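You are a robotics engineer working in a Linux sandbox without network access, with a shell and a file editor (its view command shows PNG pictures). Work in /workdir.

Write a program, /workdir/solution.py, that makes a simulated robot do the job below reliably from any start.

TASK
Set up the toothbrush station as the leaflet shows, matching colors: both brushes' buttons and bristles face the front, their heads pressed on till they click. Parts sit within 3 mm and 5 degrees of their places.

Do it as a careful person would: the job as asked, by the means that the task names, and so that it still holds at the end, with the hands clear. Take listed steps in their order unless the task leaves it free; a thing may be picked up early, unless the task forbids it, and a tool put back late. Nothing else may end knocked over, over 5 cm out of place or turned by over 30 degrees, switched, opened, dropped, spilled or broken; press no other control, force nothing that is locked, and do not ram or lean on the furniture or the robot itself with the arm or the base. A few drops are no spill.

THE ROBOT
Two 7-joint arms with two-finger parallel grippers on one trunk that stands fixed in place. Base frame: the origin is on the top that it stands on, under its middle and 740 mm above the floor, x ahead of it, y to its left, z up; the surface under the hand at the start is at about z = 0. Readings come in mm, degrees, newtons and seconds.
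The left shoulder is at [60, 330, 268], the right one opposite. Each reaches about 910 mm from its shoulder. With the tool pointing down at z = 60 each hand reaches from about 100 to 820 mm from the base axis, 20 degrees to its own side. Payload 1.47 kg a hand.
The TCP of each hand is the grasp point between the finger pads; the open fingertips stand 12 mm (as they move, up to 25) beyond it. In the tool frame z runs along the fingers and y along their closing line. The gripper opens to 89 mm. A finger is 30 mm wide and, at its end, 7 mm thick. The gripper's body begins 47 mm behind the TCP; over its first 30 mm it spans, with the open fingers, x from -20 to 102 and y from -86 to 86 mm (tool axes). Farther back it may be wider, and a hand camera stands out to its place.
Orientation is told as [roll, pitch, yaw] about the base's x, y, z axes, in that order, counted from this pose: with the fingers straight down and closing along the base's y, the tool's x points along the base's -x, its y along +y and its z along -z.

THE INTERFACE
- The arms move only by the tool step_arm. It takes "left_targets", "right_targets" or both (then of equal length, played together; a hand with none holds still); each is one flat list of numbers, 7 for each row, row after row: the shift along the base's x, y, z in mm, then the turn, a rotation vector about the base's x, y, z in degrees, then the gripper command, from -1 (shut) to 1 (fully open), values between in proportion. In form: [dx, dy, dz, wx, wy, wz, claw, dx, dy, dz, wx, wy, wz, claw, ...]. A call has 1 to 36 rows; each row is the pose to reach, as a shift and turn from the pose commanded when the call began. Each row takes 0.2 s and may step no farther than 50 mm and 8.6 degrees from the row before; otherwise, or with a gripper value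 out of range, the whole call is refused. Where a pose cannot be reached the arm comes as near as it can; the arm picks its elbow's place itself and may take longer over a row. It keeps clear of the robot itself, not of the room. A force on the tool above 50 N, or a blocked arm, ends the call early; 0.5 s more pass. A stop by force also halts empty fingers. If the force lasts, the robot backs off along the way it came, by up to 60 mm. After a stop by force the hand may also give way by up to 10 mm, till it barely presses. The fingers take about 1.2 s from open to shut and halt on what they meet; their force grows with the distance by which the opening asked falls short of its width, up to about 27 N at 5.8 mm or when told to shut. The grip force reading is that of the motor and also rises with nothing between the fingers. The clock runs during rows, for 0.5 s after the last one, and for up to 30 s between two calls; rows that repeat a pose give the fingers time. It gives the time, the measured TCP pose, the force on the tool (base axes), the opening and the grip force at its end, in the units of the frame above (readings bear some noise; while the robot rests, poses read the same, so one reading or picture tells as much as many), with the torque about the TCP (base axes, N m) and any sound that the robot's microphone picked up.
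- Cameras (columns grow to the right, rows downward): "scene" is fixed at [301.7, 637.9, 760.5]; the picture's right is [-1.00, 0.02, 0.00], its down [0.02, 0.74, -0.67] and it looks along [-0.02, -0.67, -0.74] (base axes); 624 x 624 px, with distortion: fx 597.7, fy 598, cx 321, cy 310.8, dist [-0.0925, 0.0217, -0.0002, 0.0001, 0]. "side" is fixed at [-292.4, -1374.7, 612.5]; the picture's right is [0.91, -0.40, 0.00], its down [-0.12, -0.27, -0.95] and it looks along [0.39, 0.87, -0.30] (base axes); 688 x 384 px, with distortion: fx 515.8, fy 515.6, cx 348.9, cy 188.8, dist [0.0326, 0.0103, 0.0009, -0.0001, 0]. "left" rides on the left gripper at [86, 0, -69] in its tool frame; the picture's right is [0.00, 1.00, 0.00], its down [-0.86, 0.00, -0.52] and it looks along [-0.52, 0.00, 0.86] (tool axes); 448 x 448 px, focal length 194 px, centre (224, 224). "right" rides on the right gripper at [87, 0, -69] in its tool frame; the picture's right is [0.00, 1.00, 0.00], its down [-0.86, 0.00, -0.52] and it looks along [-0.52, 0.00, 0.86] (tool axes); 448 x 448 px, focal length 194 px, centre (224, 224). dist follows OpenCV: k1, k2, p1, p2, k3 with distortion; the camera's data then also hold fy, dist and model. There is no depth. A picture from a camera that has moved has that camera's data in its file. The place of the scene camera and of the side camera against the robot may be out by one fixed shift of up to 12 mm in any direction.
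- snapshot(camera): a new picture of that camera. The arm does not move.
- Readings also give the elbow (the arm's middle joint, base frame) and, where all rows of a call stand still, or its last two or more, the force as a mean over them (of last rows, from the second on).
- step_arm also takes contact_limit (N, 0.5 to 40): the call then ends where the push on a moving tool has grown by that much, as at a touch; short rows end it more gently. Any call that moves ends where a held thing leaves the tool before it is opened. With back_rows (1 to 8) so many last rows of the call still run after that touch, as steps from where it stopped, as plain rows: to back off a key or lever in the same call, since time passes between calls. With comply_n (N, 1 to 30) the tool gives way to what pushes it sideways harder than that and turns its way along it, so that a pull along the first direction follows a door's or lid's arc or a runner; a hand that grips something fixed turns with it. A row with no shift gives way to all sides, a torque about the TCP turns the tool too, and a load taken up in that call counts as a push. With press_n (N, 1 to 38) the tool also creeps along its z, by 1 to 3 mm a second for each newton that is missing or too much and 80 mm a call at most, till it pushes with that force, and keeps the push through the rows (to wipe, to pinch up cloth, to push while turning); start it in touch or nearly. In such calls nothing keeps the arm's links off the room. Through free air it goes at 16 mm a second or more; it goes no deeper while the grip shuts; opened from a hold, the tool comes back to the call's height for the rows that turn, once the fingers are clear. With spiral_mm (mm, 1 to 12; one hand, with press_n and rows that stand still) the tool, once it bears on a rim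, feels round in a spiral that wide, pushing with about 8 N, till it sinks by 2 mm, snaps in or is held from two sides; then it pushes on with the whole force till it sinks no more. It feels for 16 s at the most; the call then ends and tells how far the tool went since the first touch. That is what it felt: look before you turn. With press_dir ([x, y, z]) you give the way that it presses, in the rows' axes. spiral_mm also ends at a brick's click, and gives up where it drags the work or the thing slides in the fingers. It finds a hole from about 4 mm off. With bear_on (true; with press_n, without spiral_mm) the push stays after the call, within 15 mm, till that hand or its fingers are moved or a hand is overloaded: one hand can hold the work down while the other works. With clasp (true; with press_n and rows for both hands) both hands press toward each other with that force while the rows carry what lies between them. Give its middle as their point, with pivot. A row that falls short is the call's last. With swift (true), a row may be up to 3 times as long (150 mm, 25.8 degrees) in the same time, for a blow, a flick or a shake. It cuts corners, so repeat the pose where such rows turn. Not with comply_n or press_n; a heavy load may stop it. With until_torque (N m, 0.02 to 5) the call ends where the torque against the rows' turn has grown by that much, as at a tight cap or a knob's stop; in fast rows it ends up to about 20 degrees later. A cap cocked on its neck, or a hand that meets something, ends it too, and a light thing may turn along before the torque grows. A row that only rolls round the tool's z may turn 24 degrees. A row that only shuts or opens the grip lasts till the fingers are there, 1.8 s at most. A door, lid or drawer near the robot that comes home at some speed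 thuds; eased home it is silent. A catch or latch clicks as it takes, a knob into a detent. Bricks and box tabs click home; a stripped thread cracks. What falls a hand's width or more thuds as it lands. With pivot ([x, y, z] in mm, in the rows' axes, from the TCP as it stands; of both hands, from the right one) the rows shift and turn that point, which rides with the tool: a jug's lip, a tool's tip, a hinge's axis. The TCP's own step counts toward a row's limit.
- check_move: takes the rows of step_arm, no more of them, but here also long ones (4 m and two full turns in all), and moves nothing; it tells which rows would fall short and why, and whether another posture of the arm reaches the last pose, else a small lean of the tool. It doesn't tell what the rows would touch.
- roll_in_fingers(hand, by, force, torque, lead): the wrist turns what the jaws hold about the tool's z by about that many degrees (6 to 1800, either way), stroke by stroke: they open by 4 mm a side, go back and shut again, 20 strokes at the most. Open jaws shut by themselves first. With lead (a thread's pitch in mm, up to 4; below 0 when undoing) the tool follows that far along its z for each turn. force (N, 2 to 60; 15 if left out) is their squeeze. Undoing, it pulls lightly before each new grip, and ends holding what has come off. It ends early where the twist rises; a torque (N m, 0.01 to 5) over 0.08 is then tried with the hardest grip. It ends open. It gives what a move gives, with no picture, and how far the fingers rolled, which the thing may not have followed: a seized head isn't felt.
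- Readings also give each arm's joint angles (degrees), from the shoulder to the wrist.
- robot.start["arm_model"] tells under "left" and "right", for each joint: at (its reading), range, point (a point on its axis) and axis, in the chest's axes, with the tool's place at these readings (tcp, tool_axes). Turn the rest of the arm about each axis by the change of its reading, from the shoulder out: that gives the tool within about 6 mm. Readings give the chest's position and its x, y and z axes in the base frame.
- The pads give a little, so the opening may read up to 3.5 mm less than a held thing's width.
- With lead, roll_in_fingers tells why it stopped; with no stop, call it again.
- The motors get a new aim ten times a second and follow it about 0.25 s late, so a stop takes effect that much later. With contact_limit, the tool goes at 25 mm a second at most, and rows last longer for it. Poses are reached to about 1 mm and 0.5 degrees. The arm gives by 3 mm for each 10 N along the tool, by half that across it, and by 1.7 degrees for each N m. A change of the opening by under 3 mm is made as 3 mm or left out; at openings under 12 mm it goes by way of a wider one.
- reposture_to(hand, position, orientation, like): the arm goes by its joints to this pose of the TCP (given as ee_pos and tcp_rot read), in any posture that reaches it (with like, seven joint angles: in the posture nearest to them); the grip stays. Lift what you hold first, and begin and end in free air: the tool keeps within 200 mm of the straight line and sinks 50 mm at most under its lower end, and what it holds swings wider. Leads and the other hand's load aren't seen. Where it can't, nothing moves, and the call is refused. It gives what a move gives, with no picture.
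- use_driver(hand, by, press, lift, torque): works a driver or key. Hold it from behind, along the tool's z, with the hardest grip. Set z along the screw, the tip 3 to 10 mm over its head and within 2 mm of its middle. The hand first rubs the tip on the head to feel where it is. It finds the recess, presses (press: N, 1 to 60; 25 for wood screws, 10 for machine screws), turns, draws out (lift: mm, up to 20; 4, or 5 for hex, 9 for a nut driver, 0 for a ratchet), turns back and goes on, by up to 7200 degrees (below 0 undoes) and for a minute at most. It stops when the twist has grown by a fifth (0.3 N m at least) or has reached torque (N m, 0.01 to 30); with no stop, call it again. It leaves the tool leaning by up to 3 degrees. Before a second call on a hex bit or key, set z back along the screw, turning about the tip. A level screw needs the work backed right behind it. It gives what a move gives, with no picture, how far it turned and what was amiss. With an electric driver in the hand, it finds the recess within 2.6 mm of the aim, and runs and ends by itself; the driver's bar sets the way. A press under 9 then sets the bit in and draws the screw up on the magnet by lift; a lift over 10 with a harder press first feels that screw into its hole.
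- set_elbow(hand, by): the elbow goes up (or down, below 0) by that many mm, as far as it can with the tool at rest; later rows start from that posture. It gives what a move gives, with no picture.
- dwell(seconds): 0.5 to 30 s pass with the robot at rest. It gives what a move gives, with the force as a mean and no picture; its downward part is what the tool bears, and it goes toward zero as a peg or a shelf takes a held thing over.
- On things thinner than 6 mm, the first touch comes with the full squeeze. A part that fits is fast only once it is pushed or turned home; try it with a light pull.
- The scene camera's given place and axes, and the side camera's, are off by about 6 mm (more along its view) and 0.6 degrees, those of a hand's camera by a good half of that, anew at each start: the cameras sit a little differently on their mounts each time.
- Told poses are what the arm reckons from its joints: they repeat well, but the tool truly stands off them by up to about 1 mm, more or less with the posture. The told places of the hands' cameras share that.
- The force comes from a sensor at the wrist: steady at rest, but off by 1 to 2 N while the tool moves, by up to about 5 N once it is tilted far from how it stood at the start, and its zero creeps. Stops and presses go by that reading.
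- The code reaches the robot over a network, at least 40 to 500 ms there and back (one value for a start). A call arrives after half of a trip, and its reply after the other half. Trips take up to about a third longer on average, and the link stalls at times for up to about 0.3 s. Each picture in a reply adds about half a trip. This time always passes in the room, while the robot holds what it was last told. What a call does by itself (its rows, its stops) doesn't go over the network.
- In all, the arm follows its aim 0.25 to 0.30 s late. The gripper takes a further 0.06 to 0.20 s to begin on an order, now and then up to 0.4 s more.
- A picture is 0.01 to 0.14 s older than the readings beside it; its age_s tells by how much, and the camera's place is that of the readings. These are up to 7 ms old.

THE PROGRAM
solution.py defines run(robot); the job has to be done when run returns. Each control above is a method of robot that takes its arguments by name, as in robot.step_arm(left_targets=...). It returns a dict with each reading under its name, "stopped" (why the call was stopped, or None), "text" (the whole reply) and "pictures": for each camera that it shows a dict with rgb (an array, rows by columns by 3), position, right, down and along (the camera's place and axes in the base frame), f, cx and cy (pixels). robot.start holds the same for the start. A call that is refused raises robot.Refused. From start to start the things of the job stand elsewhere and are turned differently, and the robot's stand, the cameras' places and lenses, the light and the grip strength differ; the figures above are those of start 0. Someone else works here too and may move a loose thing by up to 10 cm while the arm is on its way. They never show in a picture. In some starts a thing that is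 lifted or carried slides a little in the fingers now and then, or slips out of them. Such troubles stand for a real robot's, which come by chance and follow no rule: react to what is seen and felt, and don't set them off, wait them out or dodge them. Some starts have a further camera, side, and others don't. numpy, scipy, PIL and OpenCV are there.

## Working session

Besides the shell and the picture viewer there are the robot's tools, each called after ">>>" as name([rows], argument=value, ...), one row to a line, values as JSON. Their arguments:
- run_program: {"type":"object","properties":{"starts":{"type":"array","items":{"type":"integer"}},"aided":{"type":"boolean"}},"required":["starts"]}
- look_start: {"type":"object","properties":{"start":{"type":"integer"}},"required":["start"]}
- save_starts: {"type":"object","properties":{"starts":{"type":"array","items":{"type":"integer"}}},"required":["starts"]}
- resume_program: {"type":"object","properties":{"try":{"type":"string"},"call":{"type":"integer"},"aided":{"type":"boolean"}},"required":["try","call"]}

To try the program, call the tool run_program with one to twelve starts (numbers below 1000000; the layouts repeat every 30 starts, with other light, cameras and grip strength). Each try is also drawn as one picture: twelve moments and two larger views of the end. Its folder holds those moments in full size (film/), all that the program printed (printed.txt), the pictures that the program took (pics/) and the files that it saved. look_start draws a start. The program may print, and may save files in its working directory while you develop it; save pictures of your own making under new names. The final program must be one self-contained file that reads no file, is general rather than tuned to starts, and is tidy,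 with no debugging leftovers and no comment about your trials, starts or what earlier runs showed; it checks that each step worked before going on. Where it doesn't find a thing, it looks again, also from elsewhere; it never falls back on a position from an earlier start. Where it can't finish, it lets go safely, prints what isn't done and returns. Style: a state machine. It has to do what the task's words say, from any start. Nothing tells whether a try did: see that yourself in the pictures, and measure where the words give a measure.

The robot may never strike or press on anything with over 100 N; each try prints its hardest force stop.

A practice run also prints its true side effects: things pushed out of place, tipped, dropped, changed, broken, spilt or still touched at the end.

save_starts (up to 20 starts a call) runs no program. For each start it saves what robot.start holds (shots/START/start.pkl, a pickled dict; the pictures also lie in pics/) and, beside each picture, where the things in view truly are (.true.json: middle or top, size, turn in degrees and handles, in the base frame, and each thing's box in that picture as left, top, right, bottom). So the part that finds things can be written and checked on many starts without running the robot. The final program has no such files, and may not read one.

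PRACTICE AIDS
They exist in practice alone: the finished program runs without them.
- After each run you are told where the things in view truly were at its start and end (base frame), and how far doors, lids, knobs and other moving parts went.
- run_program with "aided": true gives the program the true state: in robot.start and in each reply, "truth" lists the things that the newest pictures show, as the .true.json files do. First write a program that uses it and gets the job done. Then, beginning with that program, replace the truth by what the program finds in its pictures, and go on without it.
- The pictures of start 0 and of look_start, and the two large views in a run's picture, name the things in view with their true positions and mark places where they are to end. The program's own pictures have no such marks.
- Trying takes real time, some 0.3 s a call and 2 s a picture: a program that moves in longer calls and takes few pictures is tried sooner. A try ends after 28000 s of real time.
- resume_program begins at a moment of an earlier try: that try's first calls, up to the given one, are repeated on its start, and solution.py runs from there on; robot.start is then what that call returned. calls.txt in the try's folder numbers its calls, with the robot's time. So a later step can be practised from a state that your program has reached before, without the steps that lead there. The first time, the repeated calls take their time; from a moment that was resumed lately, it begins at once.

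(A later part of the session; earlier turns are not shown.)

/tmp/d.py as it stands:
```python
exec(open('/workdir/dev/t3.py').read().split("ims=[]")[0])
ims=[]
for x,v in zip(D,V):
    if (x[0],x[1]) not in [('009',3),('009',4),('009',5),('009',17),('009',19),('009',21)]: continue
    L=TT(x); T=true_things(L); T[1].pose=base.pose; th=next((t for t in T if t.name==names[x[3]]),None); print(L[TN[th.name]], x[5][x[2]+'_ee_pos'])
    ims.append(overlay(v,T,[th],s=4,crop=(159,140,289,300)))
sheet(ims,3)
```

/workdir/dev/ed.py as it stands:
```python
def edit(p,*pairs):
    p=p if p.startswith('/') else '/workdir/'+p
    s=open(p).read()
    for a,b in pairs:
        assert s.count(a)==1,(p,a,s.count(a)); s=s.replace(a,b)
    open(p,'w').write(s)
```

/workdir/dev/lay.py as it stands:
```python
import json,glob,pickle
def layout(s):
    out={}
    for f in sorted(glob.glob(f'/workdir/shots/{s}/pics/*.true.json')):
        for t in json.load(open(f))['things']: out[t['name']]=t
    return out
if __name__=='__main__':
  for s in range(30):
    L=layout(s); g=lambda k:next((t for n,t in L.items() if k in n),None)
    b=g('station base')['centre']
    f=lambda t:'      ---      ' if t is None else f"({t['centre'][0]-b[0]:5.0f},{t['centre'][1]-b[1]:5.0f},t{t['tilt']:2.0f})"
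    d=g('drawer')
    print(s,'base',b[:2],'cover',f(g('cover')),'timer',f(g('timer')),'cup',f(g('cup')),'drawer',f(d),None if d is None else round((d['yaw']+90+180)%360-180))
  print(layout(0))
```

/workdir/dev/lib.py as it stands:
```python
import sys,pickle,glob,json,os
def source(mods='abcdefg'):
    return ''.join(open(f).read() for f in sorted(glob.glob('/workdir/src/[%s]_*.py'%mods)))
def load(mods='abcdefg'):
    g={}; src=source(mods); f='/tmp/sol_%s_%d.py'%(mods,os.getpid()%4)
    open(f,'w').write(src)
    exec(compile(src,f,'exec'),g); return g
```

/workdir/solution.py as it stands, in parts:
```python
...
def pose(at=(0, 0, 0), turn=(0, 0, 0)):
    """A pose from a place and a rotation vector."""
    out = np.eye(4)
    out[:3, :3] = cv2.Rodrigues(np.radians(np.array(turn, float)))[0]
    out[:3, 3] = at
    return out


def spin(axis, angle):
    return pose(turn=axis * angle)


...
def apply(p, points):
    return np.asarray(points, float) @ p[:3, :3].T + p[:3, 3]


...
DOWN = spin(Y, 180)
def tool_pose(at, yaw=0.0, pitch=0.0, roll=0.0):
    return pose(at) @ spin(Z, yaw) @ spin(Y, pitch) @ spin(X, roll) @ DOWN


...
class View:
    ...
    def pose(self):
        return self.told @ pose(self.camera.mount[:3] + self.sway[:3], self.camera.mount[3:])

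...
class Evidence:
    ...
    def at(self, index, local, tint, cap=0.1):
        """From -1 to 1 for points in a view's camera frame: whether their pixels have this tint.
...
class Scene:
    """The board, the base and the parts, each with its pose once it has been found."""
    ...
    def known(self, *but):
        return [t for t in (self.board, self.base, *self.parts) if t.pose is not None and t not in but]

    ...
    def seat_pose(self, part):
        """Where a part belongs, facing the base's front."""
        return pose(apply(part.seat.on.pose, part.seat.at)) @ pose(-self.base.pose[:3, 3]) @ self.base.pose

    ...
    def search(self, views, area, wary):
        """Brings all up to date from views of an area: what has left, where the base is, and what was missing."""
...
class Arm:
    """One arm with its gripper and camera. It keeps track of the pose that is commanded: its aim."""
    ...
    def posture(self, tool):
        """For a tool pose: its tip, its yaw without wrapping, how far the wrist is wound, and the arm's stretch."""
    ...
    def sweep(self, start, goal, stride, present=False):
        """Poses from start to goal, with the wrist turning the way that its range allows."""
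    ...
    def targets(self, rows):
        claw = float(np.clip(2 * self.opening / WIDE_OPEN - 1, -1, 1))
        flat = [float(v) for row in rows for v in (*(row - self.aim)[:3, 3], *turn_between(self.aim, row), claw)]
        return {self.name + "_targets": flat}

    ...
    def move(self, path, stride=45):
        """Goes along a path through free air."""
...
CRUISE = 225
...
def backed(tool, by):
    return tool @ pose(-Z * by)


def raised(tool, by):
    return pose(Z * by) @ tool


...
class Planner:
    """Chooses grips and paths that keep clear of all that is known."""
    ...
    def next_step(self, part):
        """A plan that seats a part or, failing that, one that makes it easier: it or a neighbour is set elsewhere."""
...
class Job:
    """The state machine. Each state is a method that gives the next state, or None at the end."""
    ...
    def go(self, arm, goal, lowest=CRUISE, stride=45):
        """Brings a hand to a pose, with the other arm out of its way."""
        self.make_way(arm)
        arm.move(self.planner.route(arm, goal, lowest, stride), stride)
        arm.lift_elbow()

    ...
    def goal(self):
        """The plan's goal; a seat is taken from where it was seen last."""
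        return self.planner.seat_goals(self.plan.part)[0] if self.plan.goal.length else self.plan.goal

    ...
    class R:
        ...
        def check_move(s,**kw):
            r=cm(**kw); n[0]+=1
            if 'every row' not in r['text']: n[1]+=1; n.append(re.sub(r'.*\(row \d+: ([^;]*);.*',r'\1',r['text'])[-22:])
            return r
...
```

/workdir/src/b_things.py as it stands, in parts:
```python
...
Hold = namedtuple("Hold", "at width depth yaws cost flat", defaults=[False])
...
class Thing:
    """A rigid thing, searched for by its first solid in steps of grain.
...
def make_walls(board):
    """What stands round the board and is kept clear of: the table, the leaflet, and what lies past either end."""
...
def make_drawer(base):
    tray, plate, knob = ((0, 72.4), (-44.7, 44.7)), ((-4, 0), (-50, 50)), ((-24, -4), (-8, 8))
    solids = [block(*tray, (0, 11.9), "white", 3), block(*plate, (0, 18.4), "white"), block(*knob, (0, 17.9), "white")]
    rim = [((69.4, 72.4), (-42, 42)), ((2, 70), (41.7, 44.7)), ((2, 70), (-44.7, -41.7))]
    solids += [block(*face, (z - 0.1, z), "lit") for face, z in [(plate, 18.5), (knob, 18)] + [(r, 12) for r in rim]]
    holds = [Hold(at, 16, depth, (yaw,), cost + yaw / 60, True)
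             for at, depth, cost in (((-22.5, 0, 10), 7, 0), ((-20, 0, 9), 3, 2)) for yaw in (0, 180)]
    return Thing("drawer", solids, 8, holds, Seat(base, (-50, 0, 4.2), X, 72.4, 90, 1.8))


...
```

>>> run_program(starts=[12,21,29,42,59,10], aided=true)

```text
start 12: the program ran to its end; ended at 57 s after 50 calls; force stops 0; side effects: none; picture: runs/021_start12/film.png
truly, at the start (base frame, mm): blue toothbrush handle middle [428.0, 340.0, 91.0], turned -70.0 degrees; pink toothbrush handle middle [428.0, 260.0, 91.0], turned -115.0 degrees; green brush head middle [356.0, -130.0, 48.0], turned -90.0 degrees; yellow brush head middle [276.0, -130.0, 48.0], turned -90.0 degrees; brush head cover middle [469.0, -172.0, 64.0], turned -19.0 degrees; upturned gargle cup middle [244.0, 342.0, 48.0], turned -39.0 degrees; sand timer middle [460.0, 20.0, 49.0], turned 142.0 degrees; drip drawer middle [190.0, 229.0, 17.0], turned -76.0 degrees; blue brush head middle [276.0, -199.0, 48.0], turned -110.0 degrees; pink brush head middle [356.0, -201.0, 48.0], turned -65.0 degrees; toothbrush station base middle [398.0, 70.0, 34.0], turned -90.0 degrees; toothbrush station leaflet middle [634.0, 66.0, 133.0], turned -91.0 degrees; toothbrush board middle [358.0, 70.0, 11.0], turned -90.0 degrees; blue guest towel middle [349.0, -452.0, 22.0], its own corners [[425.0, -549.0, 3.0], [329.0, -486.0, 3.0], [217.0, -489.0, 35.0], [402.0, -305.0, 13.0]], 30% lying open; bamboo towel tray middle [628.0, -430.0, 14.0], turned -90.0 degrees
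truly, at the end (base frame, mm): blue toothbrush handle middle [428.0, 340.0, 91.0], turned -70.0 degrees; pink toothbrush handle middle [428.0, 260.0, 91.0], turned -115.0 degrees; green brush head middle [356.0, -130.0, 48.0], turned -90.0 degrees; yellow brush head middle [276.0, -130.0, 48.0], turned -90.0 degrees; brush head cover middle [469.0, -172.0, 64.0], turned -19.0 degrees; upturned gargle cup middle [244.0, 342.0, 48.0], turned -39.0 degrees; sand timer middle [460.0, 20.0, 49.0], turned 142.0 degrees; drip drawer middle [190.0, 229.0, 17.0], turned -76.0 degrees; blue brush head middle [276.0, -199.0, 48.0], turned -110.0 degrees; pink brush head middle [356.0, -201.0, 48.0], turned -65.0 degrees; toothbrush station base middle [398.0, 70.0, 34.0], turned -90.0 degrees; toothbrush board middle [358.0, 70.0, 11.0], turned -90.0 degrees; toothbrush station leaflet middle [634.0, 66.0, 133.0], turned -91.0 degrees; lavender guest soap middle [417.0, 530.0, 19.0], turned -86.0 degrees; lavender guest soap middle [483.0, 530.0, 19.0], turned -93.0 degrees; bamboo drain grid middle [450.0, 628.0, 19.0], turned -2.0 degrees
tilt drawer {'name': 'drip drawer', 'centre': [190.0, 229.0, 17.0], 'size': [100.0, 96.0, 19.0], 'yaw': -76.0, 'tilt': 9, 'foot_top_z': [-2.0, 35.0]}
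base [398.   70.   33.6] shoulders [array([  60. , -330.3,  268. ]), array([ 60. , 329.7, 268. ])]
FAIL drawer [190.  229.   17.1] [27, 27, 'uld meet the other arm', 'uld meet the other arm', 'uld meet the other arm', 'uld meet the other arm', 'uld meet the other arm', 'uld meet the other arm', 'uld meet the other arm', 'uld meet the other arm', 'uld meet the other arm', 'uld meet the other arm', 'uld meet the other arm', 'uld meet the other arm', 'uld meet the other arm', 'uld meet the other arm', 'uld meet the other arm', " meet the robot's body", " meet the robot's body", 'uld meet the other arm', 'uld meet the other arm', 'uld meet the other arm', 'uld meet the other arm', " meet the robot's body", 'uld meet the other arm', 'uld meet the other arm', 'uld meet the other arm', " meet the robot's body", " meet the robot's body"]
sand timer  left   z68 at [460.  20.] pick [  0.   -0.    7.   44.7 434.8] place [ -0.   -0.   -0.   35.1 386.2] 38 36 SEAT 0.5s [1, 0] {}
yellow head right  z68 at [ 273.8 -130. ] pick [ -0.   -0.  -90.  133.1 227.8] place [ -0.   -0.  -90.  131.6 384.5] 30 28 SEAT 0.2s [1, 0] {}
green head  right  z68 at [ 353.8 -130. ] pick [ -0.   -0.  -90.  124.3 288. ] place [ -0.   -0.  -90.  133.8 400.2] 30 28 SEAT 0.2s [1, 0] {}
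cover       right  z104 at [ 469. -172.] pick [ -0.   -0.   -4.   25.2 379. ] place [ -0.   -0.   -0.   42.4 405.2] 34 32 SEAT 0.4s [1, 0] {}
cup         left   z68 at [245.6 342.6] pick [ -3.6   9.3  21.   13.9 169.6] place [ -2.6   9.7  15.   37.3 350.5] 70 68 SEAT 0.6s [1, 0] {}
pink handle left   z128 at [428.3 259.9] pick [  0.   -0.    5.   15.7 324.8] place [  0.   -0.   30.   72.2 387.3] 40 38 SEAT 0.2s [1, 0] {}
blue handle left   z128 at [428.3 340.1] pick [  0.   -0.   50.   48.4 318.9] place [  0.   -0.   30.   65.7 353. ] 40 38 SEAT 0.2s [1, 0] {}
blue head   right  z68 at [ 273.9 -198.2] pick [  -0.     0.  -110.   141.7  188.6] place [ -0.   -0.  -90.  143.7 517.8] 30 28 SEAT 0.2s [1, 0] {}
pink head   right  z68 at [ 354.  -201.9] pick [ -0.   -0.  -65.   88.6 254.4] place [ -0.   -0.  -90.  139.5 476.7] 30 28 SEAT 0.1s [1, 0] {}

start 21: the program ran to its end; ended at 75 s after 31 calls; force stops 0; side effects: none; picture: runs/021_start21/film.png
truly, at the start (base frame, mm): blue toothbrush handle middle [428.0, 190.0, 91.0], turned -70.0 degrees; pink toothbrush handle middle [428.0, 110.0, 91.0], turned -115.0 degrees; green brush head middle [356.0, -280.0, 48.0], turned -90.0 degrees; yellow brush head middle [276.0, -280.0, 48.0], turned -90.0 degrees; brush head cover middle [467.0, -271.0, 64.0], turned 51.0 degrees; upturned gargle cup middle [212.0, 247.0, 48.0], turned -163.0 degrees; sand timer middle [484.0, -131.0, 49.0], turned -138.0 degrees; drip drawer middle [193.0, 98.0, 17.0], turned -61.0 degrees; blue brush head middle [276.0, -349.0, 48.0], turned -110.0 degrees; pink brush head middle [356.0, -351.0, 49.0], turned -65.0 degrees; toothbrush station base middle [398.0, -80.0, 34.0], turned -90.0 degrees;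 toothbrush station leaflet middle [640.0, -100.0, 133.0], turned -92.0 degrees; toothbrush board middle [358.0, -80.0, 11.0], turned -90.0 degrees; blue guest towel middle [348.0, -602.0, 22.0], its own corners [[424.0, -700.0, 3.0], [329.0, -637.0, 3.0], [217.0, -639.0, 35.0], [402.0, -455.0, 13.0]], 30% lying open
truly, at the end (base frame, mm): blue toothbrush handle middle [428.0, 190.0, 91.0], turned -70.0 degrees; pink toothbrush handle middle [428.0, 110.0, 91.0], turned -115.0 degrees; green brush head middle [356.0, -280.0, 48.0], turned -90.0 degrees; yellow brush head middle [276.0, -280.0, 48.0], turned -90.0 degrees; brush head cover middle [467.0, -271.0, 64.0], turned 51.0 degrees; upturned gargle cup middle [212.0, 247.0, 48.0], turned -163.0 degrees; sand timer middle [484.0, -131.0, 49.0], turned -138.0 degrees; drip drawer middle [193.0, 98.0, 17.0], turned -61.0 degrees; blue brush head middle [276.0, -349.0, 48.0], turned -110.0 degrees; pink brush head middle [356.0, -351.0, 49.0], turned -65.0 degrees; toothbrush station base middle [398.0, -80.0, 34.0], turned -90.0 degrees; toothbrush board middle [358.0, -80.0, 11.0], turned -90.0 degrees; toothbrush station leaflet middle [640.0, -100.0, 133.0], turned -92.0 degrees; bamboo drain grid middle [450.0, 478.0, 19.0], turned -2.0 degrees; lavender guest soap middle [417.0, 380.0, 19.0], turned -86.0 degrees; lavender guest soap middle [483.0, 380.0, 19.0], turned -93.0 degrees
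tilt drawer {'name': 'drip drawer', 'centre': [193.0, 98.0, 17.0], 'size': [100.0, 96.0, 19.0], 'yaw': -61.0, 'tilt': 9, 'foot_top_z': [-3.0, 38.0]}
base [398.  -80.   33.6] shoulders [array([  59.9, -329.9,  267.9]), array([ 59.9, 330.1, 267.9])]
drawer      right  z10 at [149.7  75.4] pick [  -0.    -9.  -151.   233.8  332.5] place [  -0.     0.  -180.   234.9  230.1] 32 30 ASIDE 0.4s [2, 1] {" meet the robot's body": 1}
drawer      left   z10 at [235.5 -80. ] pick [  0.   -0.    0.   66.8 370.4] place [  0.   -0.   -0.   57.1 413.2] 32 30 SEAT 0.2s [2, 1] {" meet the robot's body": 1}
sand timer  right  z68 at [ 484. -131.] pick [ -0.   -0.   -3.   28.1 397.8] place [ -0.   -0.   -0.   34.1 380.9] 38 36 SEAT 0.4s [1, 0] {}
yellow head right  z68 at [ 273.8 -280. ] pick [ -0.   -0.  -90.  103.1 159.5] place [ -0.   -0.  -90.  113.6 306.4] 30 28 SEAT 0.1s [1, 0] {}
green head  right  z68 at [ 353.8 -280. ] pick [ -0.   -0.  -90.   99.6 232.7] place [ -0.   -0.  -90.  117.  316.1] 30 28 SEAT 0.2s [1, 0] {}
cover       right  z104 at [ 467. -271.] pick [ -0.   -0.   -9.   17.2 353.1] place [  0.  -0.   0.  25. 327.] 34 32 SEAT 0.4s [1, 0] {}
cup         left   z68 at [213.7 247.1] pick [ -0.3  10.    2.   24.5 156.3] place [ -2.6   9.7  15.   53.8 424.4] 70 68 SEAT 0.8s [1, 0] {}
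pink handle left   z128 at [428.3 109.9] pick [ -0.   -0.  -10.   20.9 375.4] place [  0.   -0.   15.   69.  492.7] 40 38 SEAT 0.2s [1, 0] {}
blue handle left   z128 at [428.3 190.1] pick [  0.   -0.   50.   70.8 342.6] place [  0.   -0.   30.   79.9 448. ] 40 38 SEAT 0.2s [1, 0] {}
blue head   right  z68 at [ 273.9 -348.2] pick [  -0.     0.  -110.   105.1  155.2] place [ -0.   -0.  -90.  131.5 422.3] 30 28 SEAT 0.1s [1, 0] {}
pink head   right  z68 at [ 354.  -351.9] pick [ -0.   -0.  -65.   60.7 229.7] place [ -0.   -0.  -90.  124.8 392.5] 30 28 SEAT 0.1s [1, 0] {}

start 29: the program ran to its end; ended at 72 s after 32 calls; force stops 0; side effects: none; picture: runs/021_start29/film.png
truly, at the start (base frame, mm): blue toothbrush handle middle [428.0, 240.0, 91.0], turned -70.0 degrees; pink toothbrush handle middle [428.0, 160.0, 91.0], turned -115.0 degrees; green brush head middle [356.0, -230.0, 48.0], turned -90.0 degrees; yellow brush head middle [276.0, -230.0, 48.0], turned -90.0 degrees; brush head cover middle [423.0, -342.0, 65.0], turned -127.0 degrees; upturned gargle cup middle [277.0, 333.0, 48.0], turned 132.0 degrees; sand timer middle [466.0, 14.0, 49.0], turned -153.0 degrees; drip drawer middle [166.0, 194.0, 15.0], turned 48.0 degrees; blue brush head middle [276.0, -299.0, 49.0], turned -110.0 degrees; pink brush head middle [356.0, -301.0, 49.0], turned -65.0 degrees; toothbrush station leaflet middle [647.0, -7.0, 133.0], turned -91.0 degrees; toothbrush station base middle [398.0, -30.0, 34.0], turned -90.0 degrees; toothbrush board middle [358.0, -30.0, 11.0], turned -90.0 degrees; blue guest towel middle [348.0, -552.0, 22.0], its own corners [[424.0, -650.0, 3.0], [329.0, -587.0, 3.0], [216.0, -589.0, 34.0], [402.0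, -405.0, 13.0]], 30% lying open; bamboo towel tray middle [628.0, -530.0, 14.0], turned -90.0 degrees
truly, at the end (base frame, mm): blue toothbrush handle middle [428.0, 240.0, 91.0], turned -70.0 degrees; pink toothbrush handle middle [428.0, 160.0, 91.0], turned -115.0 degrees; green brush head middle [356.0, -230.0, 48.0], turned -90.0 degrees; yellow brush head middle [276.0, -230.0, 48.0], turned -90.0 degrees; brush head cover middle [423.0, -342.0, 65.0], turned -127.0 degrees; upturned gargle cup middle [277.0, 333.0, 48.0], turned 132.0 degrees; sand timer middle [466.0, 14.0, 49.0], turned -153.0 degrees; drip drawer middle [166.0, 194.0, 15.0], turned 48.0 degrees; blue brush head middle [276.0, -299.0, 49.0], turned -110.0 degrees; pink brush head middle [356.0, -301.0, 49.0], turned -65.0 degrees; toothbrush station base middle [398.0, -30.0, 34.0], turned -90.0 degrees; toothbrush board middle [358.0, -30.0, 11.0], turned -90.0 degrees; toothbrush station leaflet middle [647.0, -7.0, 133.0], turned -91.0 degrees; lavender guest soap middle [417.0, 430.0, 19.0], turned -86.0 degrees; bamboo drain grid middle [450.0, 528.0, 19.0], turned -2.0 degrees; lavender guest soap middle [483.0, 430.0, 19.0], turned -93.0 degrees
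tilt drawer {'name': 'drip drawer', 'centre': [166.0, 194.0, 15.0], 'size': [100.0, 96.0, 19.0], 'yaw': 48.0, 'tilt': 5, 'foot_top_z': [0.0, 31.0]}
base [398.  -30.   33.6] shoulders [array([  60. , -330.1,  268. ]), array([ 60. , 329.9, 268. ])]
drawer      left   z9 at [202.5 159.4] pick [ 13.3  10.  138.6 189.4 221.8] place [ -0.  -20.   -0.   76.5 294.3] 32 30 ASIDE 0.6s [3, 2] {" meet the robot's body": 2}
drawer      right  z10 at [235.5 -30. ] pick [  0.   -0.    0.   59.7 272.1] place [  0.   -0.   -0.   48.5 325.4] 32 30 SEAT 0.1s [1, 0] {}
sand timer  left   z68 at [466.  14.] pick [ -0.   -0.   -3.   34.9 443.3] place [  0.   -0.    0.   44.3 448.9] 38 36 SEAT 0.4s [1, 0] {}
yellow head right  z68 at [ 273.8 -230. ] pick [ -0.   -0.  -90.  115.1 174.4] place [ -0.   -0.  -90.  120.4 327.9] 30 28 SEAT 0.2s [1, 0] {}
green head  right  z68 at [ 353.8 -230. ] pick [ -0.   -0.  -90.  108.8 244.4] place [ -0.   -0.  -90.  123.4 340. ] 30 28 SEAT 0.2s [1, 0] {}
cover       right  z104 at [ 423. -342.] pick [ -0.   -0.  -22.   20.1 307.7] place [ -0.   -0.    0.   31.6 348.7] 34 32 SEAT 0.4s [1, 0] {}
cup         left   z68 at [277. 333.] pick [  0.   -0.   27.   26.2 155.5] place [  0.   -0.   15.   53.4 366.9] 70 68 SEAT 0.6s [1, 0] {}
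pink handle left   z128 at [428.3 159.9] pick [ -0.   -0.  -10.   14.8 353.3] place [  0.   -0.   15.   65.6 455. ] 40 38 SEAT 0.2s [1, 0] {}
blue handle left   z128 at [428.3 240.1] pick [  0.   -0.   50.   63.7 328.7] place [  0.   -0.   30.   75.9 413.1] 40 38 SEAT 0.2s [1, 0] {}
blue head   right  z68 at [ 273.9 -298.2] pick [  -0.     0.  -110.   118.5  156.5] place [ -0.   -0.  -90.  136.3 451.2] 30 28 SEAT 0.2s [1, 0] {}
pink head   right  z68 at [ 354.  -301.9] pick [ -0.   -0.  -65.   70.5 230. ] place [ -0.   -0.  -90.  130.5 417. ] 30 28 SEAT 0.1s [1, 0] {}

start 42: the program ran to its end; ended at 59 s after 50 calls; force stops 0; side effects: none; picture: runs/021_start42/film.png
truly, at the start (base frame, mm): blue toothbrush handle middle [428.0, 340.0, 91.0], turned -70.0 degrees; pink toothbrush handle middle [428.0, 260.0, 91.0], turned -115.0 degrees; green brush head middle [356.0, -130.0, 48.0], turned -90.0 degrees; yellow brush head middle [276.0, -130.0, 48.0], turned -90.0 degrees; brush head cover middle [469.0, -172.0, 64.0], turned -19.0 degrees; upturned gargle cup middle [244.0, 342.0, 48.0], turned -39.0 degrees; sand timer middle [460.0, 20.0, 49.0], turned 142.0 degrees; drip drawer middle [190.0, 229.0, 17.0], turned -76.0 degrees; blue brush head middle [276.0, -199.0, 48.0], turned -110.0 degrees; pink brush head middle [356.0, -201.0, 48.0], turned -65.0 degrees; toothbrush station base middle [398.0, 70.0, 34.0], turned -90.0 degrees; toothbrush board middle [358.0, 70.0, 11.0], turned -90.0 degrees; toothbrush station leaflet middle [634.0, 66.0, 133.0], turned -91.0 degrees; blue guest towel middle [349.0, -452.0, 22.0], its own corners [[425.0, -549.0, 3.0], [329.0, -486.0, 3.0], [217.0, -489.0, 35.0], [402.0, -305.0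, 13.0]], 30% lying open; bamboo towel tray middle [628.0, -430.0, 14.0], turned -90.0 degrees
truly, at the end (base frame, mm): blue toothbrush handle middle [428.0, 340.0, 91.0], turned -70.0 degrees; pink toothbrush handle middle [428.0, 260.0, 91.0], turned -115.0 degrees; green brush head middle [356.0, -130.0, 48.0], turned -90.0 degrees; yellow brush head middle [276.0, -130.0, 48.0], turned -90.0 degrees; brush head cover middle [469.0, -172.0, 64.0], turned -19.0 degrees; upturned gargle cup middle [244.0, 342.0, 48.0], turned -39.0 degrees; sand timer middle [460.0, 20.0, 49.0], turned 142.0 degrees; drip drawer middle [190.0, 229.0, 17.0], turned -76.0 degrees; blue brush head middle [276.0, -199.0, 48.0], turned -110.0 degrees; pink brush head middle [356.0, -201.0, 48.0], turned -65.0 degrees; toothbrush station base middle [398.0, 70.0, 34.0], turned -90.0 degrees; toothbrush board middle [358.0, 70.0, 11.0], turned -90.0 degrees; toothbrush station leaflet middle [634.0, 66.0, 133.0], turned -91.0 degrees; lavender guest soap middle [417.0, 530.0, 19.0], turned -86.0 degrees; lavender guest soap middle [483.0, 530.0, 19.0], turned -93.0 degrees; bamboo drain grid middle [450.0, 628.0, 19.0], turned -2.0 degrees
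tilt drawer {'name': 'drip drawer', 'centre': [190.0, 229.0, 17.0], 'size': [100.0, 96.0, 19.0], 'yaw': -76.0, 'tilt': 9, 'foot_top_z': [-2.0, 35.0]}
base [398.   70.   33.6] shoulders [array([  59.9, -330. ,  268. ]), array([ 59.9, 330. , 268. ])]
FAIL drawer [190.  229.   17.1] [27, 27, 'uld meet the other arm', 'uld meet the other arm', 'uld meet the other arm', 'uld meet the other arm', 'uld meet the other arm', 'uld meet the other arm', 'uld meet the other arm', 'uld meet the other arm', 'uld meet the other arm', 'uld meet the other arm', 'uld meet the other arm', 'uld meet the other arm', 'uld meet the other arm', 'uld meet the other arm', 'uld meet the other arm', " meet the robot's body", " meet the robot's body", 'uld meet the other arm', 'uld meet the other arm', 'uld meet the other arm', 'uld meet the other arm', 'uld meet the other arm', 'uld meet the other arm', 'uld meet the other arm', 'uld meet the other arm', " meet the robot's body", " meet the robot's body"]
sand timer  left   z68 at [460.  20.] pick [  0.   -0.    7.   44.8 435.1] place [ -0.   -0.   -0.   35.2 386.5] 38 36 SEAT 0.5s [1, 0] {}
yellow head right  z68 at [ 273.8 -130. ] pick [ -0.   -0.  -90.  133.1 227.6] place [ -0.   -0.  -90.  131.6 384.4] 30 28 SEAT 0.2s [1, 0] {}
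green head  right  z68 at [ 353.8 -130. ] pick [ -0.   -0.  -90.  124.2 287.9] place [ -0.   -0.  -90.  133.8 400.1] 30 28 SEAT 0.2s [1, 0] {}
cover       right  z104 at [ 469. -172.] pick [ -0.   -0.   -4.   25.1 379. ] place [ -0.   -0.   -0.   42.3 405. ] 34 32 SEAT 0.4s [1, 0] {}
cup         left   z68 at [245.6 342.6] pick [ -3.6   9.3  21.   13.9 169.7] place [ -2.6   9.7  15.   37.3 350.7] 70 68 SEAT 0.6s [1, 0] {}
pink handle left   z128 at [428.3 259.9] pick [  0.   -0.    5.   15.8 324.9] place [  0.   -0.   30.   72.2 387.6] 40 38 SEAT 0.2s [1, 0] {}
blue handle left   z128 at [428.3 340.1] pick [  0.   -0.   50.   48.4 319. ] place [  0.   -0.   30.   65.7 353.2] 40 38 SEAT 0.2s [1, 0] {}
blue head   right  z68 at [ 273.9 -198.2] pick [  -0.     0.  -110.   141.6  188.5] place [ -0.   -0.  -90.  143.7 517.6] 30 28 SEAT 0.2s [1, 0] {}
pink head   right  z68 at [ 354.  -201.9] pick [ -0.   -0.  -65.   88.5 254.4] place [ -0.   -0.  -90.  139.5 476.5] 30 28 SEAT 0.1s [1, 0] {}

start 59: the program ran to its end; ended at 79 s after 32 calls; force stops 0; side effects: none; picture: runs/021_start59/film.png
truly, at the start (base frame, mm): blue toothbrush handle middle [428.0, 240.0, 91.0], turned -70.0 degrees; pink toothbrush handle middle [428.0, 160.0, 91.0], turned -115.0 degrees; green brush head middle [356.0, -230.0, 48.0], turned -90.0 degrees; yellow brush head middle [276.0, -230.0, 48.0], turned -90.0 degrees; brush head cover middle [423.0, -342.0, 65.0], turned -127.0 degrees; upturned gargle cup middle [277.0, 333.0, 48.0], turned 132.0 degrees; sand timer middle [466.0, 14.0, 49.0], turned -153.0 degrees; drip drawer middle [166.0, 194.0, 15.0], turned 48.0 degrees; blue brush head middle [276.0, -299.0, 49.0], turned -110.0 degrees; pink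 brush head middle [356.0, -301.0, 49.0], turned -65.0 degrees; toothbrush station base middle [398.0, -30.0, 34.0], turned -90.0 degrees; toothbrush board middle [358.0, -30.0, 11.0], turned -90.0 degrees; blue guest towel middle [349.0, -552.0, 22.0], its own corners [[425.0, -649.0, 3.0], [329.0, -586.0, 3.0], [217.0, -589.0, 34.0], [402.0, -405.0, 13.0]], 30% lying open; bamboo towel tray middle [628.0, -530.0, 14.0], turned -90.0 degrees; toothbrush station leaflet middle [647.0, -7.0, 133.0], turned -91.0 degrees
truly, at the end (base frame, mm): blue toothbrush handle middle [428.0, 240.0, 91.0], turned -70.0 degrees; pink toothbrush handle middle [428.0, 160.0, 91.0], turned -115.0 degrees; green brush head middle [356.0, -230.0, 48.0], turned -90.0 degrees; yellow brush head middle [276.0, -230.0, 48.0], turned -90.0 degrees; brush head cover middle [423.0, -342.0, 65.0], turned -127.0 degrees; upturned gargle cup middle [277.0, 333.0, 48.0], turned 132.0 degrees; sand timer middle [466.0, 14.0, 49.0], turned -153.0 degrees; drip drawer middle [166.0, 194.0, 15.0], turned 48.0 degrees; blue brush head middle [276.0, -299.0, 49.0], turned -110.0 degrees; pink brush head middle [356.0, -301.0, 49.0], turned -65.0 degrees; toothbrush station base middle [398.0, -30.0, 34.0], turned -90.0 degrees; toothbrush board middle [358.0, -30.0, 11.0], turned -90.0 degrees; toothbrush station leaflet middle [647.0, -7.0, 133.0], turned -91.0 degrees; lavender guest soap middle [417.0, 430.0, 19.0], turned -86.0 degrees; bamboo drain grid middle [450.0, 528.0, 19.0], turned -2.0 degrees; lavender guest soap middle [483.0, 430.0, 19.0], turned -93.0 degrees
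tilt drawer {'name': 'drip drawer', 'centre': [166.0, 194.0, 15.0], 'size': [100.0, 96.0, 19.0], 'yaw': 48.0, 'tilt': 5, 'foot_top_z': [0.0, 31.0]}
base [398.  -30.   33.6] shoulders [array([  60. , -330. ,  268.1]), array([ 60. , 330. , 268.1])]
drawer      left   z9 at [202.5 159.4] pick [ 13.3  10.  138.6 189.5 221.8] place [ -0.  -20.    0.   76.6 294.4] 32 30 ASIDE 0.5s [3, 2] {" meet the robot's body": 2}
drawer      right  z10 at [235.5 -30. ] pick [  0.   -0.    0.   59.7 272. ] place [  0.   -0.    0.   48.5 325.3] 32 30 SEAT 0.1s [1, 0] {}
sand timer  left   z68 at [466.  14.] pick [ -0.   -0.   -3.   34.9 443.3] place [  0.   -0.    0.   44.3 448.9] 38 36 SEAT 0.5s [1, 0] {}
yellow head right  z68 at [ 273.8 -230. ] pick [ -0.   -0.  -90.  115.1 174.3] place [ -0.   -0.  -90.  120.4 327.8] 30 28 SEAT 0.2s [1, 0] {}
green head  right  z68 at [ 353.8 -230. ] pick [ -0.   -0.  -90.  108.8 244.3] place [ -0.   -0.  -90.  123.4 339.9] 30 28 SEAT 0.2s [1, 0] {}
cover       right  z104 at [ 423. -342.] pick [ -0.   -0.  -22.   20.1 307.7] place [ -0.   -0.   -0.   31.6 348.6] 34 32 SEAT 0.4s [1, 0] {}
cup         left   z68 at [277. 333.] pick [  0.   -0.   27.   26.2 155.4] place [  0.   -0.   15.   53.4 366.9] 70 68 SEAT 0.6s [1, 0] {}
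pink handle left   z128 at [428.3 159.9] pick [ -0.   -0.  -10.   14.8 353.3] place [  0.   -0.   15.   65.6 455.1] 40 38 SEAT 0.2s [1, 0] {}
blue handle left   z128 at [428.3 240.1] pick [  0.   -0.   50.   63.7 328.7] place [  0.   -0.   30.   75.9 413.1] 40 38 SEAT 0.2s [1, 0] {}
blue head   right  z68 at [ 273.9 -298.2] pick [  -0.     0.  -110.   118.4  156.4] place [ -0.   -0.  -90.  136.3 451.1] 30 28 SEAT 0.1s [1, 0] {}
pink head   right  z68 at [ 354.  -301.9] pick [ -0.   -0.  -65.   70.5 230. ] place [ -0.   -0.  -90.  130.5 416.9] 30 28 SEAT 0.1s [1, 0] {}

start 10: the program ran to its end; ended at 80 s after 32 calls; force stops 0; side effects: none; picture: runs/021_start10/film.png
truly, at the start (base frame, mm): blue toothbrush handle middle [378.0, 290.0, 91.0], turned -70.0 degrees; pink toothbrush handle middle [378.0, 210.0, 91.0], turned -115.0 degrees; green brush head middle [306.0, -180.0, 48.0], turned -90.0 degrees; yellow brush head middle [226.0, -180.0, 48.0], turned -90.0 degrees; brush head cover middle [371.0, -292.0, 64.0], turned -21.0 degrees; upturned gargle cup middle [198.0, 338.0, 48.0], turned 38.0 degrees; sand timer middle [311.0, 193.0, 48.0], turned -152.0 degrees; drip drawer middle [139.0, 170.0, 17.0], turned 60.0 degrees; blue brush head middle [226.0, -249.0, 48.0], turned -110.0 degrees; pink brush head middle [306.0, -251.0, 48.0], turned -65.0 degrees; toothbrush station base middle [348.0, 20.0, 34.0], turned -90.0 degrees; toothbrush board middle [308.0, 20.0, 11.0], turned -90.0 degrees; toothbrush station leaflet middle [590.0, 0.0, 133.0], turned -90.0 degrees; blue guest towel middle [299.0, -502.0, 22.0], its own corners [[375.0, -600.0, 3.0], [279.0, -536.0, 3.0], [166.0, -539.0, 34.0], [352.0, -355.0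, 13.0]], 30% lying open; bamboo towel tray middle [578.0, -480.0, 14.0], turned -90.0 degrees
truly, at the end (base frame, mm): blue toothbrush handle middle [378.0, 290.0, 91.0], turned -70.0 degrees; pink toothbrush handle middle [378.0, 210.0, 91.0], turned -115.0 degrees; green brush head middle [306.0, -180.0, 48.0], turned -90.0 degrees; yellow brush head middle [226.0, -180.0, 48.0], turned -90.0 degrees; brush head cover middle [371.0, -292.0, 64.0], turned -21.0 degrees; upturned gargle cup middle [198.0, 338.0, 48.0], turned 38.0 degrees; sand timer middle [311.0, 193.0, 48.0], turned -152.0 degrees; drip drawer middle [139.0, 170.0, 17.0], turned 60.0 degrees; blue brush head middle [226.0, -249.0, 48.0], turned -110.0 degrees; pink brush head middle [306.0, -251.0, 48.0], turned -65.0 degrees; toothbrush station base middle [348.0, 20.0, 34.0], turned -90.0 degrees; toothbrush board middle [308.0, 20.0, 11.0], turned -90.0 degrees; toothbrush station leaflet middle [590.0, 0.0, 133.0], turned -90.0 degrees; lavender guest soap middle [367.0, 480.0, 19.0], turned -86.0 degrees; lavender guest soap middle [433.0, 480.0, 19.0], turned -93.0 degrees; bamboo drain grid middle [400.0, 578.0, 19.0], turned -2.0 degrees
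tilt drawer {'name': 'drip drawer', 'centre': [139.0, 170.0, 17.0], 'size': [100.0, 96.0, 19.0], 'yaw': 60.0, 'tilt': 7, 'foot_top_z': [0.0, 34.0]}
base [348.   20.   33.6] shoulders [array([  59.9, -330.1,  268.2]), array([ 59.9, 329.9, 268.2])]
drawer      left   z9 at [181.  144.1] pick [  9.9  10.4 150.6 204.7 210.4] place [  0.  -20.   -0.   83.3 236.1] 32 30 ASIDE 0.6s [3, 2] {'(1 is at the shoulder)': 2}
drawer      right  z10 at [185.5  20. ] pick [   0.     0.  -180.   250.3  296.3] place [   0.     0.  -180.   238.4  335.8] 32 30 SEAT 0.1s [2, 1] {'(1 is at the shoulder)': 1}
sand timer  left   z68 at [311. 193.] pick [  0.   -0.   58.   86.6 219.9] place [ -0.   -0.   -0.   44.2 379.9] 38 36 SEAT 0.5s [1, 0] {}
yellow head right  z68 at [ 223.8 -180. ] pick [ -0.   -0.  -90.  132.5 161.8] place [ -0.   -0.  -90.  130.9 317. ] 30 28 SEAT 0.2s [1, 0] {}
green head  right  z68 at [ 303.8 -180. ] pick [ -0.   -0.  -90.  121.6 221.4] place [ -0.   -0.  -90.  133.6 332.3] 30 28 SEAT 0.2s [1, 0] {}
cover       right  z104 at [ 371. -292.] pick [ -0.   -0.   -6.   13.  261.8] place [ -0.   -0.   -0.   41.9 339.4] 34 32 SEAT 0.4s [1, 0] {}
cup         left   z68 at [200.1 340.7] pick [-16.   12.   53.   30.7 151.7] place [-10.   17.3  30.   55.5 341. ] 70 68 SEAT 1.1s [1, 0] {}
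pink handle left   z128 at [378.3 209.9] pick [ -0.   -0.  -10.   10.7 293.2] place [  0.   -0.   15.   66.5 389.5] 40 38 SEAT 0.2s [1, 0] {}
blue handle left   z128 at [378.3 290.1] pick [  0.   -0.   50.   57.1 275.9] place [  0.   -0.   30.   76.  348.4] 40 38 SEAT 0.2s [1, 0] {}
blue head   right  z68 at [ 224.7 -246. ] pick [  -9.4    3.4 -110.   144.7  162. ] place [-10.   -0.  -90.  148.  493.8] 30 28 SEAT 0.2s [1, 0] {}
pink head   right  z68 at [ 304.  -251.9] pick [ -0.   -0.  -65.   82.8 193.1] place [ -0.   -0.  -90.  140.3 417.3] 30 28 SEAT 0.1s [1, 0] {}
```

```bash
cd /workdir/dev; cat > /tmp/exp2_tail.py <<'E'

np.set_printoptions(precision=0, suppress=True, linewidth=220)
def run(robot):
    readings=dict(robot.start); R,L=arms=[Arm(robot,readings,'right',-1),Arm(robot,readings,'left',1)]
    def ck(arm,t,label):
        look=backed(t,75); above=raised(look,max(0,CRUISE-look[2,3]))
        rows=arm.sweep(arm.aim,above,50,present=True)[5::5]+[above,look,t]
        try: txt=robot.check_move(**arm.targets(rows))['text']
        except robot.Refused as e: txt='REF '+str(e)
        m=re.search(r'short: row ([\d, ]+) \(row \d+: ([^;]*); short by ([^;)]*)',txt)
        return label+':'+('ok' if not m else f'{[int(x)-len(rows) for x in m[1].split(",")]}{m[2][-5:]} {m[3].replace(" mm and ","/").replace(" degrees","")}'+('+alt' if 'another' in txt else ''))
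    R.move(R.sweep(R.aim,tool_pose((300,-100,300),-40),45,True))
    for park in ((330,470,380,50),(200,700,400,80),(450,650,400,50),(60,600,400,100),(500,330,400,20)):
        L.move(L.sweep(L.aim,tool_pose(park[:3],park[3]),45,True))
        print(park,np.array(readings['left_joint angles']),np.array(readings['left_elbow']))
        print('  ',*[ck(R,pose((at,218,29),(0,p,0))@spin(Z,y)@DOWN,f'{at}/{y}/{p}') for at,y,p in ((142,14,-9),(145,14,1),(142,194,-9),(145,194,1),(150,14,11),(150,194,11))])
        print('  ',*[ck(R,pose((205,y0,32),(0,-9,0))@spin(Z,y)@DOWN,f'{y0}/{y}') for y0 in(205,258) for y in(104,-76)])
    R.move(R.sweep(R.aim,tool_pose((330,-470,380),-50),45,True)); L.move(L.sweep(L.aim,tool_pose((330,200,300),50),45,True))
    print('L ',*[ck(L,pose((205,y0,32),(0,-9,0))@spin(Z,y)@DOWN,f'{y0}/{y}') for y0 in(205,258) for y in(104,-76)])
    print('L ',*[ck(L,pose((146,218,29),(0,p,0))@spin(Z,y)@DOWN,f'{y}/{p}') for y in(14,194) for p in(-9,1,11,21)])
E
python - <<'E'
from lib import *
open('/workdir/solution.py','w').write(source('abcdef')+open('/tmp/exp2_tail.py').read())
E
```

```text
(no output)
```

>>> run_program(starts=[12], aided=true)

```text
start 12: the program ran to its end; ended at 25 s after 70 calls; force stops 0; side effects: none; picture: runs/022_start12/film.png
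truly, at the start (base frame, mm): blue toothbrush handle middle [428.0, 340.0, 91.0], turned -70.0 degrees; pink toothbrush handle middle [428.0, 260.0, 91.0], turned -115.0 degrees; green brush head middle [356.0, -130.0, 48.0], turned -90.0 degrees; yellow brush head middle [276.0, -130.0, 48.0], turned -90.0 degrees; brush head cover middle [469.0, -172.0, 64.0], turned -19.0 degrees; upturned gargle cup middle [244.0, 342.0, 48.0], turned -39.0 degrees; sand timer middle [460.0, 20.0, 49.0], turned 142.0 degrees; drip drawer middle [190.0, 229.0, 17.0], turned -76.0 degrees; blue brush head middle [276.0, -199.0, 48.0], turned -110.0 degrees; pink brush head middle [356.0, -201.0, 48.0], turned -65.0 degrees; toothbrush station base middle [398.0, 70.0, 34.0], turned -90.0 degrees; toothbrush station leaflet middle [634.0, 66.0, 133.0], turned -91.0 degrees; toothbrush board middle [358.0, 70.0, 11.0], turned -90.0 degrees; blue guest towel middle [349.0, -452.0, 22.0], its own corners [[425.0, -549.0, 3.0], [329.0, -486.0, 3.0], [217.0, -489.0, 35.0], [402.0, -305.0, 13.0]], 30% lying open; bamboo towel tray middle [628.0, -430.0, 14.0], turned -90.0 degrees
truly, at the end (base frame, mm): blue toothbrush handle middle [428.0, 340.0, 91.0], turned -70.0 degrees; pink toothbrush handle middle [428.0, 260.0, 91.0], turned -115.0 degrees; green brush head middle [356.0, -130.0, 48.0], turned -90.0 degrees; yellow brush head middle [276.0, -130.0, 48.0], turned -90.0 degrees; brush head cover middle [469.0, -172.0, 64.0], turned -19.0 degrees; upturned gargle cup middle [244.0, 342.0, 48.0], turned -39.0 degrees; sand timer middle [460.0, 20.0, 49.0], turned 142.0 degrees; drip drawer middle [190.0, 229.0, 17.0], turned -76.0 degrees; blue brush head middle [276.0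, -199.0, 48.0], turned -110.0 degrees; pink brush head middle [356.0, -201.0, 48.0], turned -65.0 degrees; toothbrush station base middle [398.0, 70.0, 34.0], turned -90.0 degrees; toothbrush board middle [358.0, 70.0, 11.0], turned -90.0 degrees; blue guest towel middle [349.0, -452.0, 22.0], its own corners [[425.0, -549.0, 3.0], [329.0, -486.0, 3.0], [217.0, -489.0, 35.0], [402.0, -305.0, 13.0]], 30% lying open; toothbrush station leaflet middle [634.0, 66.0, 133.0], turned -91.0 degrees; lavender guest soap middle [417.0, 530.0, 19.0], turned -86.0 degrees
(330, 470, 380, 50) [  36.  -47.  -37.  119.  -26.  100. -126.] [-72. 464. 499.]
   142/14/-9:[-2, -1, 0]r arm 16.0/2.0 145/14/1:[-1, 0]r arm 118.0/0.0 142/194/-9:[-2, -1, 0]r arm 16.0/6.0 145/194/1:[-1, 0]r arm 117.0/0.0 150/14/11:ok 150/194/11:ok
   205/104:[-3, -2]lder) 3.0/17.0+alt 205/-76:ok 258/104:[-3, -2]lder) 4.0/22.0+alt 258/-76:ok
(200, 700, 400, 80) [  25.  -48.  -55.  100.  -39.  108. -132.] [-99. 453. 487.]
   142/14/-9:[-2, -1, 0]r arm 13.0/2.0 145/14/1:[-1, 0]r arm 103.0/0.0 142/194/-9:[-2, -1, 0]r arm 32.0/11.0 145/194/1:[-1, 0]r arm 33.0/0.0 150/14/11:ok 150/194/11:ok
   205/104:[-3, -2]lder) 3.0/17.0+alt 205/-76:ok 258/104:[-3, -2]lder) 4.0/22.0+alt 258/-76:ok
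(450, 650, 400, 50) [  79.  -36.  -85.   77.  -36.  103. -145.] [ 79. 504. 509.]
   142/14/-9:[-2, -1, 0]r arm 26.0/4.0 145/14/1:[-2, -1, 0]r arm 6.0/1.0 142/194/-9:[-2, -1, 0]r arm 30.0/10.0 145/194/1:[-2, -1, 0]r arm 9.0/3.0 150/14/11:ok 150/194/11:ok
   205/104:[-3, -2]lder) 3.0/17.0+alt 205/-76:ok 258/104:[-3, -2]lder) 4.0/22.0+alt 258/-76:ok
(60, 600, 400, 100) [   1.  -67.  -35.  117.  -37.  120. -116.] [-192.  362.  423.]
   142/14/-9:[-2, -1, 0]r arm 39.0/6.0 145/14/1:[-2, -1, 0]r arm 17.0/3.0 142/194/-9:[-3, -2, -1, 0]r arm 26.0/8.0 145/194/1:[-2, -1, 0]r arm 19.0/6.0 150/14/11:[-1, 0]r arm 111.0/0.0+alt 150/194/11:ok
   205/104:[-3, -2]lder) 3.0/17.0+alt 205/-76:ok 258/104:[-3, -2, -1, 0]lder) 4.0/22.0+alt 258/-76:[-2, -1, 0]r arm 21.0/2.0+alt
(500, 330, 400, 20) [  50.   -9.  -45.   95.   -6.   91. -155.] [ 83. 360. 563.]
   142/14/-9:[-2, -1, 0]r arm 20.0/3.0 145/14/1:[-1, 0]r arm 122.0/0.0 142/194/-9:[-2, -1, 0]r arm 22.0/7.0 145/194/1:[-2, -1, 0]r arm 4.0/1.0 150/14/11:ok 150/194/11:ok
   205/104:[-3, -2]lder) 3.0/17.0+alt 205/-76:ok 258/104:[-3, -2]lder) 4.0/22.0+alt 258/-76:ok
L  205/104:[0]lder) 44.0/0.0+alt 205/-76:[0]lder) 45.0/0.0+alt 258/104:[-1, 0]lder) 21.0/0.0+alt 258/-76:[-4, -1, 0]lder) 1.0/5.0+alt
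L  14/-9:[-3, -2, -1, 0] body 29.0/5.0 14/1:[-1, 0] body 110.0/0.0 14/11:[0] body 11.0/0.0 14/21:ok 194/-9:[-3, -2, -1, 0] body 9.0/6.0 194/1:[-1, 0] body 35.0/0.0 194/11:[0] body 12.0/0.0 194/21:ok
```

```bash
cd /workdir/dev; python - <<'E'
from ed import edit
edit('/workdir/src/b_things.py',
('''for yaw in (0, 180)]
    return Thing("drawer"''','''for yaw in (0, 180)]
    holds += [Hold((34.2, y, 8), 76.4, 5, (90, -90), 6) for y in (27, -27)]
    return Thing("drawer"'''))
E
cat > exp3_tail.py <<'E'

import time
np.set_printoptions(precision=0, suppress=True, linewidth=220)
TN={'board':'toothbrush board','base':'toothbrush station base','drawer':'drip drawer','sand timer':'sand timer','cover':'brush head cover','cup':'upturned gargle cup','blue handle':'blue toothbrush handle','pink handle':'pink toothbrush handle',**{c+' head':c+' brush head' for c in('green','yellow','blue','pink')}}
def run(robot):
    job=Job(robot); n=[0,0]; log=open('plans.txt','w')
    cm=robot.check_move
    class R:
        Refused=robot.Refused
        def __getattr__(s,k): return getattr(robot,k)
        def check_move(s,**kw):
            r=cm(**kw); n[0]+=1
            if 'every row' not in r['text']: n[1]+=1; n.append(re.sub(r'.*\(row \d+: ([^;]*);.*',r'\1',r['text'])[-8:])
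            return r
    for a in job.arms: a.robot=R(); job.park(a)
    for idx,L in LAYOUTS.items():
        W=job.scene=Scene(); job.planner=Planner(W,job.arms,job.make_way); print('LAYOUT',idx,file=log)
        for th in [W.board,W.base]+W.parts:
            t=L.get(TN[th.name])
            Rr=spin(Z,t['yaw']+90); tilt=t.get('tilt',0)
            if tilt>3: Rr=(spin(Y,-tilt) if tilt<45 else spin(Z,180)@spin(Y,90))@Rr
            th.pose=pose(np.array(t['centre'])-apply(Rr,th.middle))@Rr
            if th is W.board: th.pose[2,3]=8
            elif tilt<=3: th.pose[2,3]=8.6
            else: th.pose[2,3]+=.3-apply(th.pose,th.corners)[:,2].min()
        W.walls=make_walls(W.board); W.pegs=[p.pose[:3,3].copy() for p in W.known() if p.name.endswith('head')]
        for part in W.parts:
            for k in range(6):
                t0=time.process_time(); n[:]=[0,0]; p=job.planner.next_step(part)
                if p is None: print('FAIL',idx,part.name,part.centre,n[:2]); part.pose=W.seat_pose(part); part.placed=True; break
                t=p.part.pose@p.grip; e=p.end; arm=p.arm
                print(f'{idx} {p.part.name:12s}{arm.name:6s} z{p.hold.at[2]} at {t[:2,3]} pick {np.r_[arm.posture(t)[0][:2],arm.posture(t)[1:]]} place {np.r_[arm.posture(e)[0][:2],arm.posture(e)[1:]]} {p.opening:.0f} {p.release:.0f} {"SEAT" if p.goal.length else "ASIDE"} {time.process_time()-t0:.1f}s',n[:2],dict(Counter(n[2:])),file=log,flush=True)
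                p.part.pose=p.goal.pose@spin(Z,p.spin)
                try: job.go(arm,raised(e,max(0,330-e[2,3])),330)
                except Halted: print('HALTED',idx,part.name,file=log)
                if p.goal.length: part.placed=True; part.pose=W.seat_pose(part); break
            else: print('FAIL loops',idx,part.name)
E
cat > mk3.py <<'E'
from lib import *
from lay import layout
L={s:{k:{f:v[f] for f in('centre','yaw','tilt') if f in v} for k,v in layout(s).items() if 'yaw' in v} for s in eval(sys.argv[1])}
open('/workdir/solution.py','w').write(source()+'\nLAYOUTS='+repr(L)+open('/workdir/dev/exp3_tail.py').read())
E
python mk3.py "range(30)"
```

```text
(no output)
```

>>> run_program(starts=[12], aided=true)

```text
start 12: the program ran to its end; ended at 1702 s after 820 calls; force stops 0; side effects: none; picture: runs/023_start12/film.png
truly, at the start (base frame, mm): blue toothbrush handle middle [428.0, 340.0, 91.0], turned -70.0 degrees; pink toothbrush handle middle [428.0, 260.0, 91.0], turned -115.0 degrees; green brush head middle [356.0, -130.0, 48.0], turned -90.0 degrees; yellow brush head middle [276.0, -130.0, 48.0], turned -90.0 degrees; brush head cover middle [469.0, -172.0, 64.0], turned -19.0 degrees; upturned gargle cup middle [244.0, 342.0, 48.0], turned -39.0 degrees; sand timer middle [460.0, 20.0, 49.0], turned 142.0 degrees; drip drawer middle [190.0, 229.0, 17.0], turned -76.0 degrees; blue brush head middle [276.0, -199.0, 48.0], turned -110.0 degrees; pink brush head middle [356.0, -201.0, 48.0], turned -65.0 degrees; toothbrush station base middle [398.0, 70.0, 34.0], turned -90.0 degrees; toothbrush station leaflet middle [634.0, 66.0, 133.0], turned -91.0 degrees; toothbrush board middle [358.0, 70.0, 11.0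], turned -90.0 degrees; blue guest towel middle [349.0, -452.0, 22.0], its own corners [[425.0, -549.0, 3.0], [329.0, -486.0, 3.0], [217.0, -489.0, 35.0], [402.0, -305.0, 13.0]], 30% lying open; bamboo towel tray middle [628.0, -430.0, 14.0], turned -90.0 degrees
truly, at the end (base frame, mm): blue toothbrush handle middle [428.0, 340.0, 91.0], turned -70.0 degrees; pink toothbrush handle middle [428.0, 260.0, 91.0], turned -115.0 degrees; green brush head middle [356.0, -130.0, 48.0], turned -90.0 degrees; yellow brush head middle [276.0, -130.0, 48.0], turned -90.0 degrees; brush head cover middle [469.0, -172.0, 64.0], turned -19.0 degrees; upturned gargle cup middle [244.0, 342.0, 48.0], turned -39.0 degrees; sand timer middle [460.0, 20.0, 49.0], turned 142.0 degrees; drip drawer middle [190.0, 229.0, 17.0], turned -76.0 degrees; blue brush head middle [276.0, -199.0, 48.0], turned -110.0 degrees; pink brush head middle [356.0, -201.0, 48.0], turned -65.0 degrees; toothbrush station base middle [398.0, 70.0, 34.0], turned -90.0 degrees; toothbrush board middle [358.0, 70.0, 11.0], turned -90.0 degrees; toothbrush station leaflet middle [634.0, 66.0, 133.0], turned -91.0 degrees; lavender guest soap middle [417.0, 530.0, 19.0], turned -86.0 degrees; lavender guest soap middle [483.0, 530.0, 19.0], turned -93.0 degrees; bamboo drain grid middle [450.0, 628.0, 19.0], turned -2.0 degrees
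```

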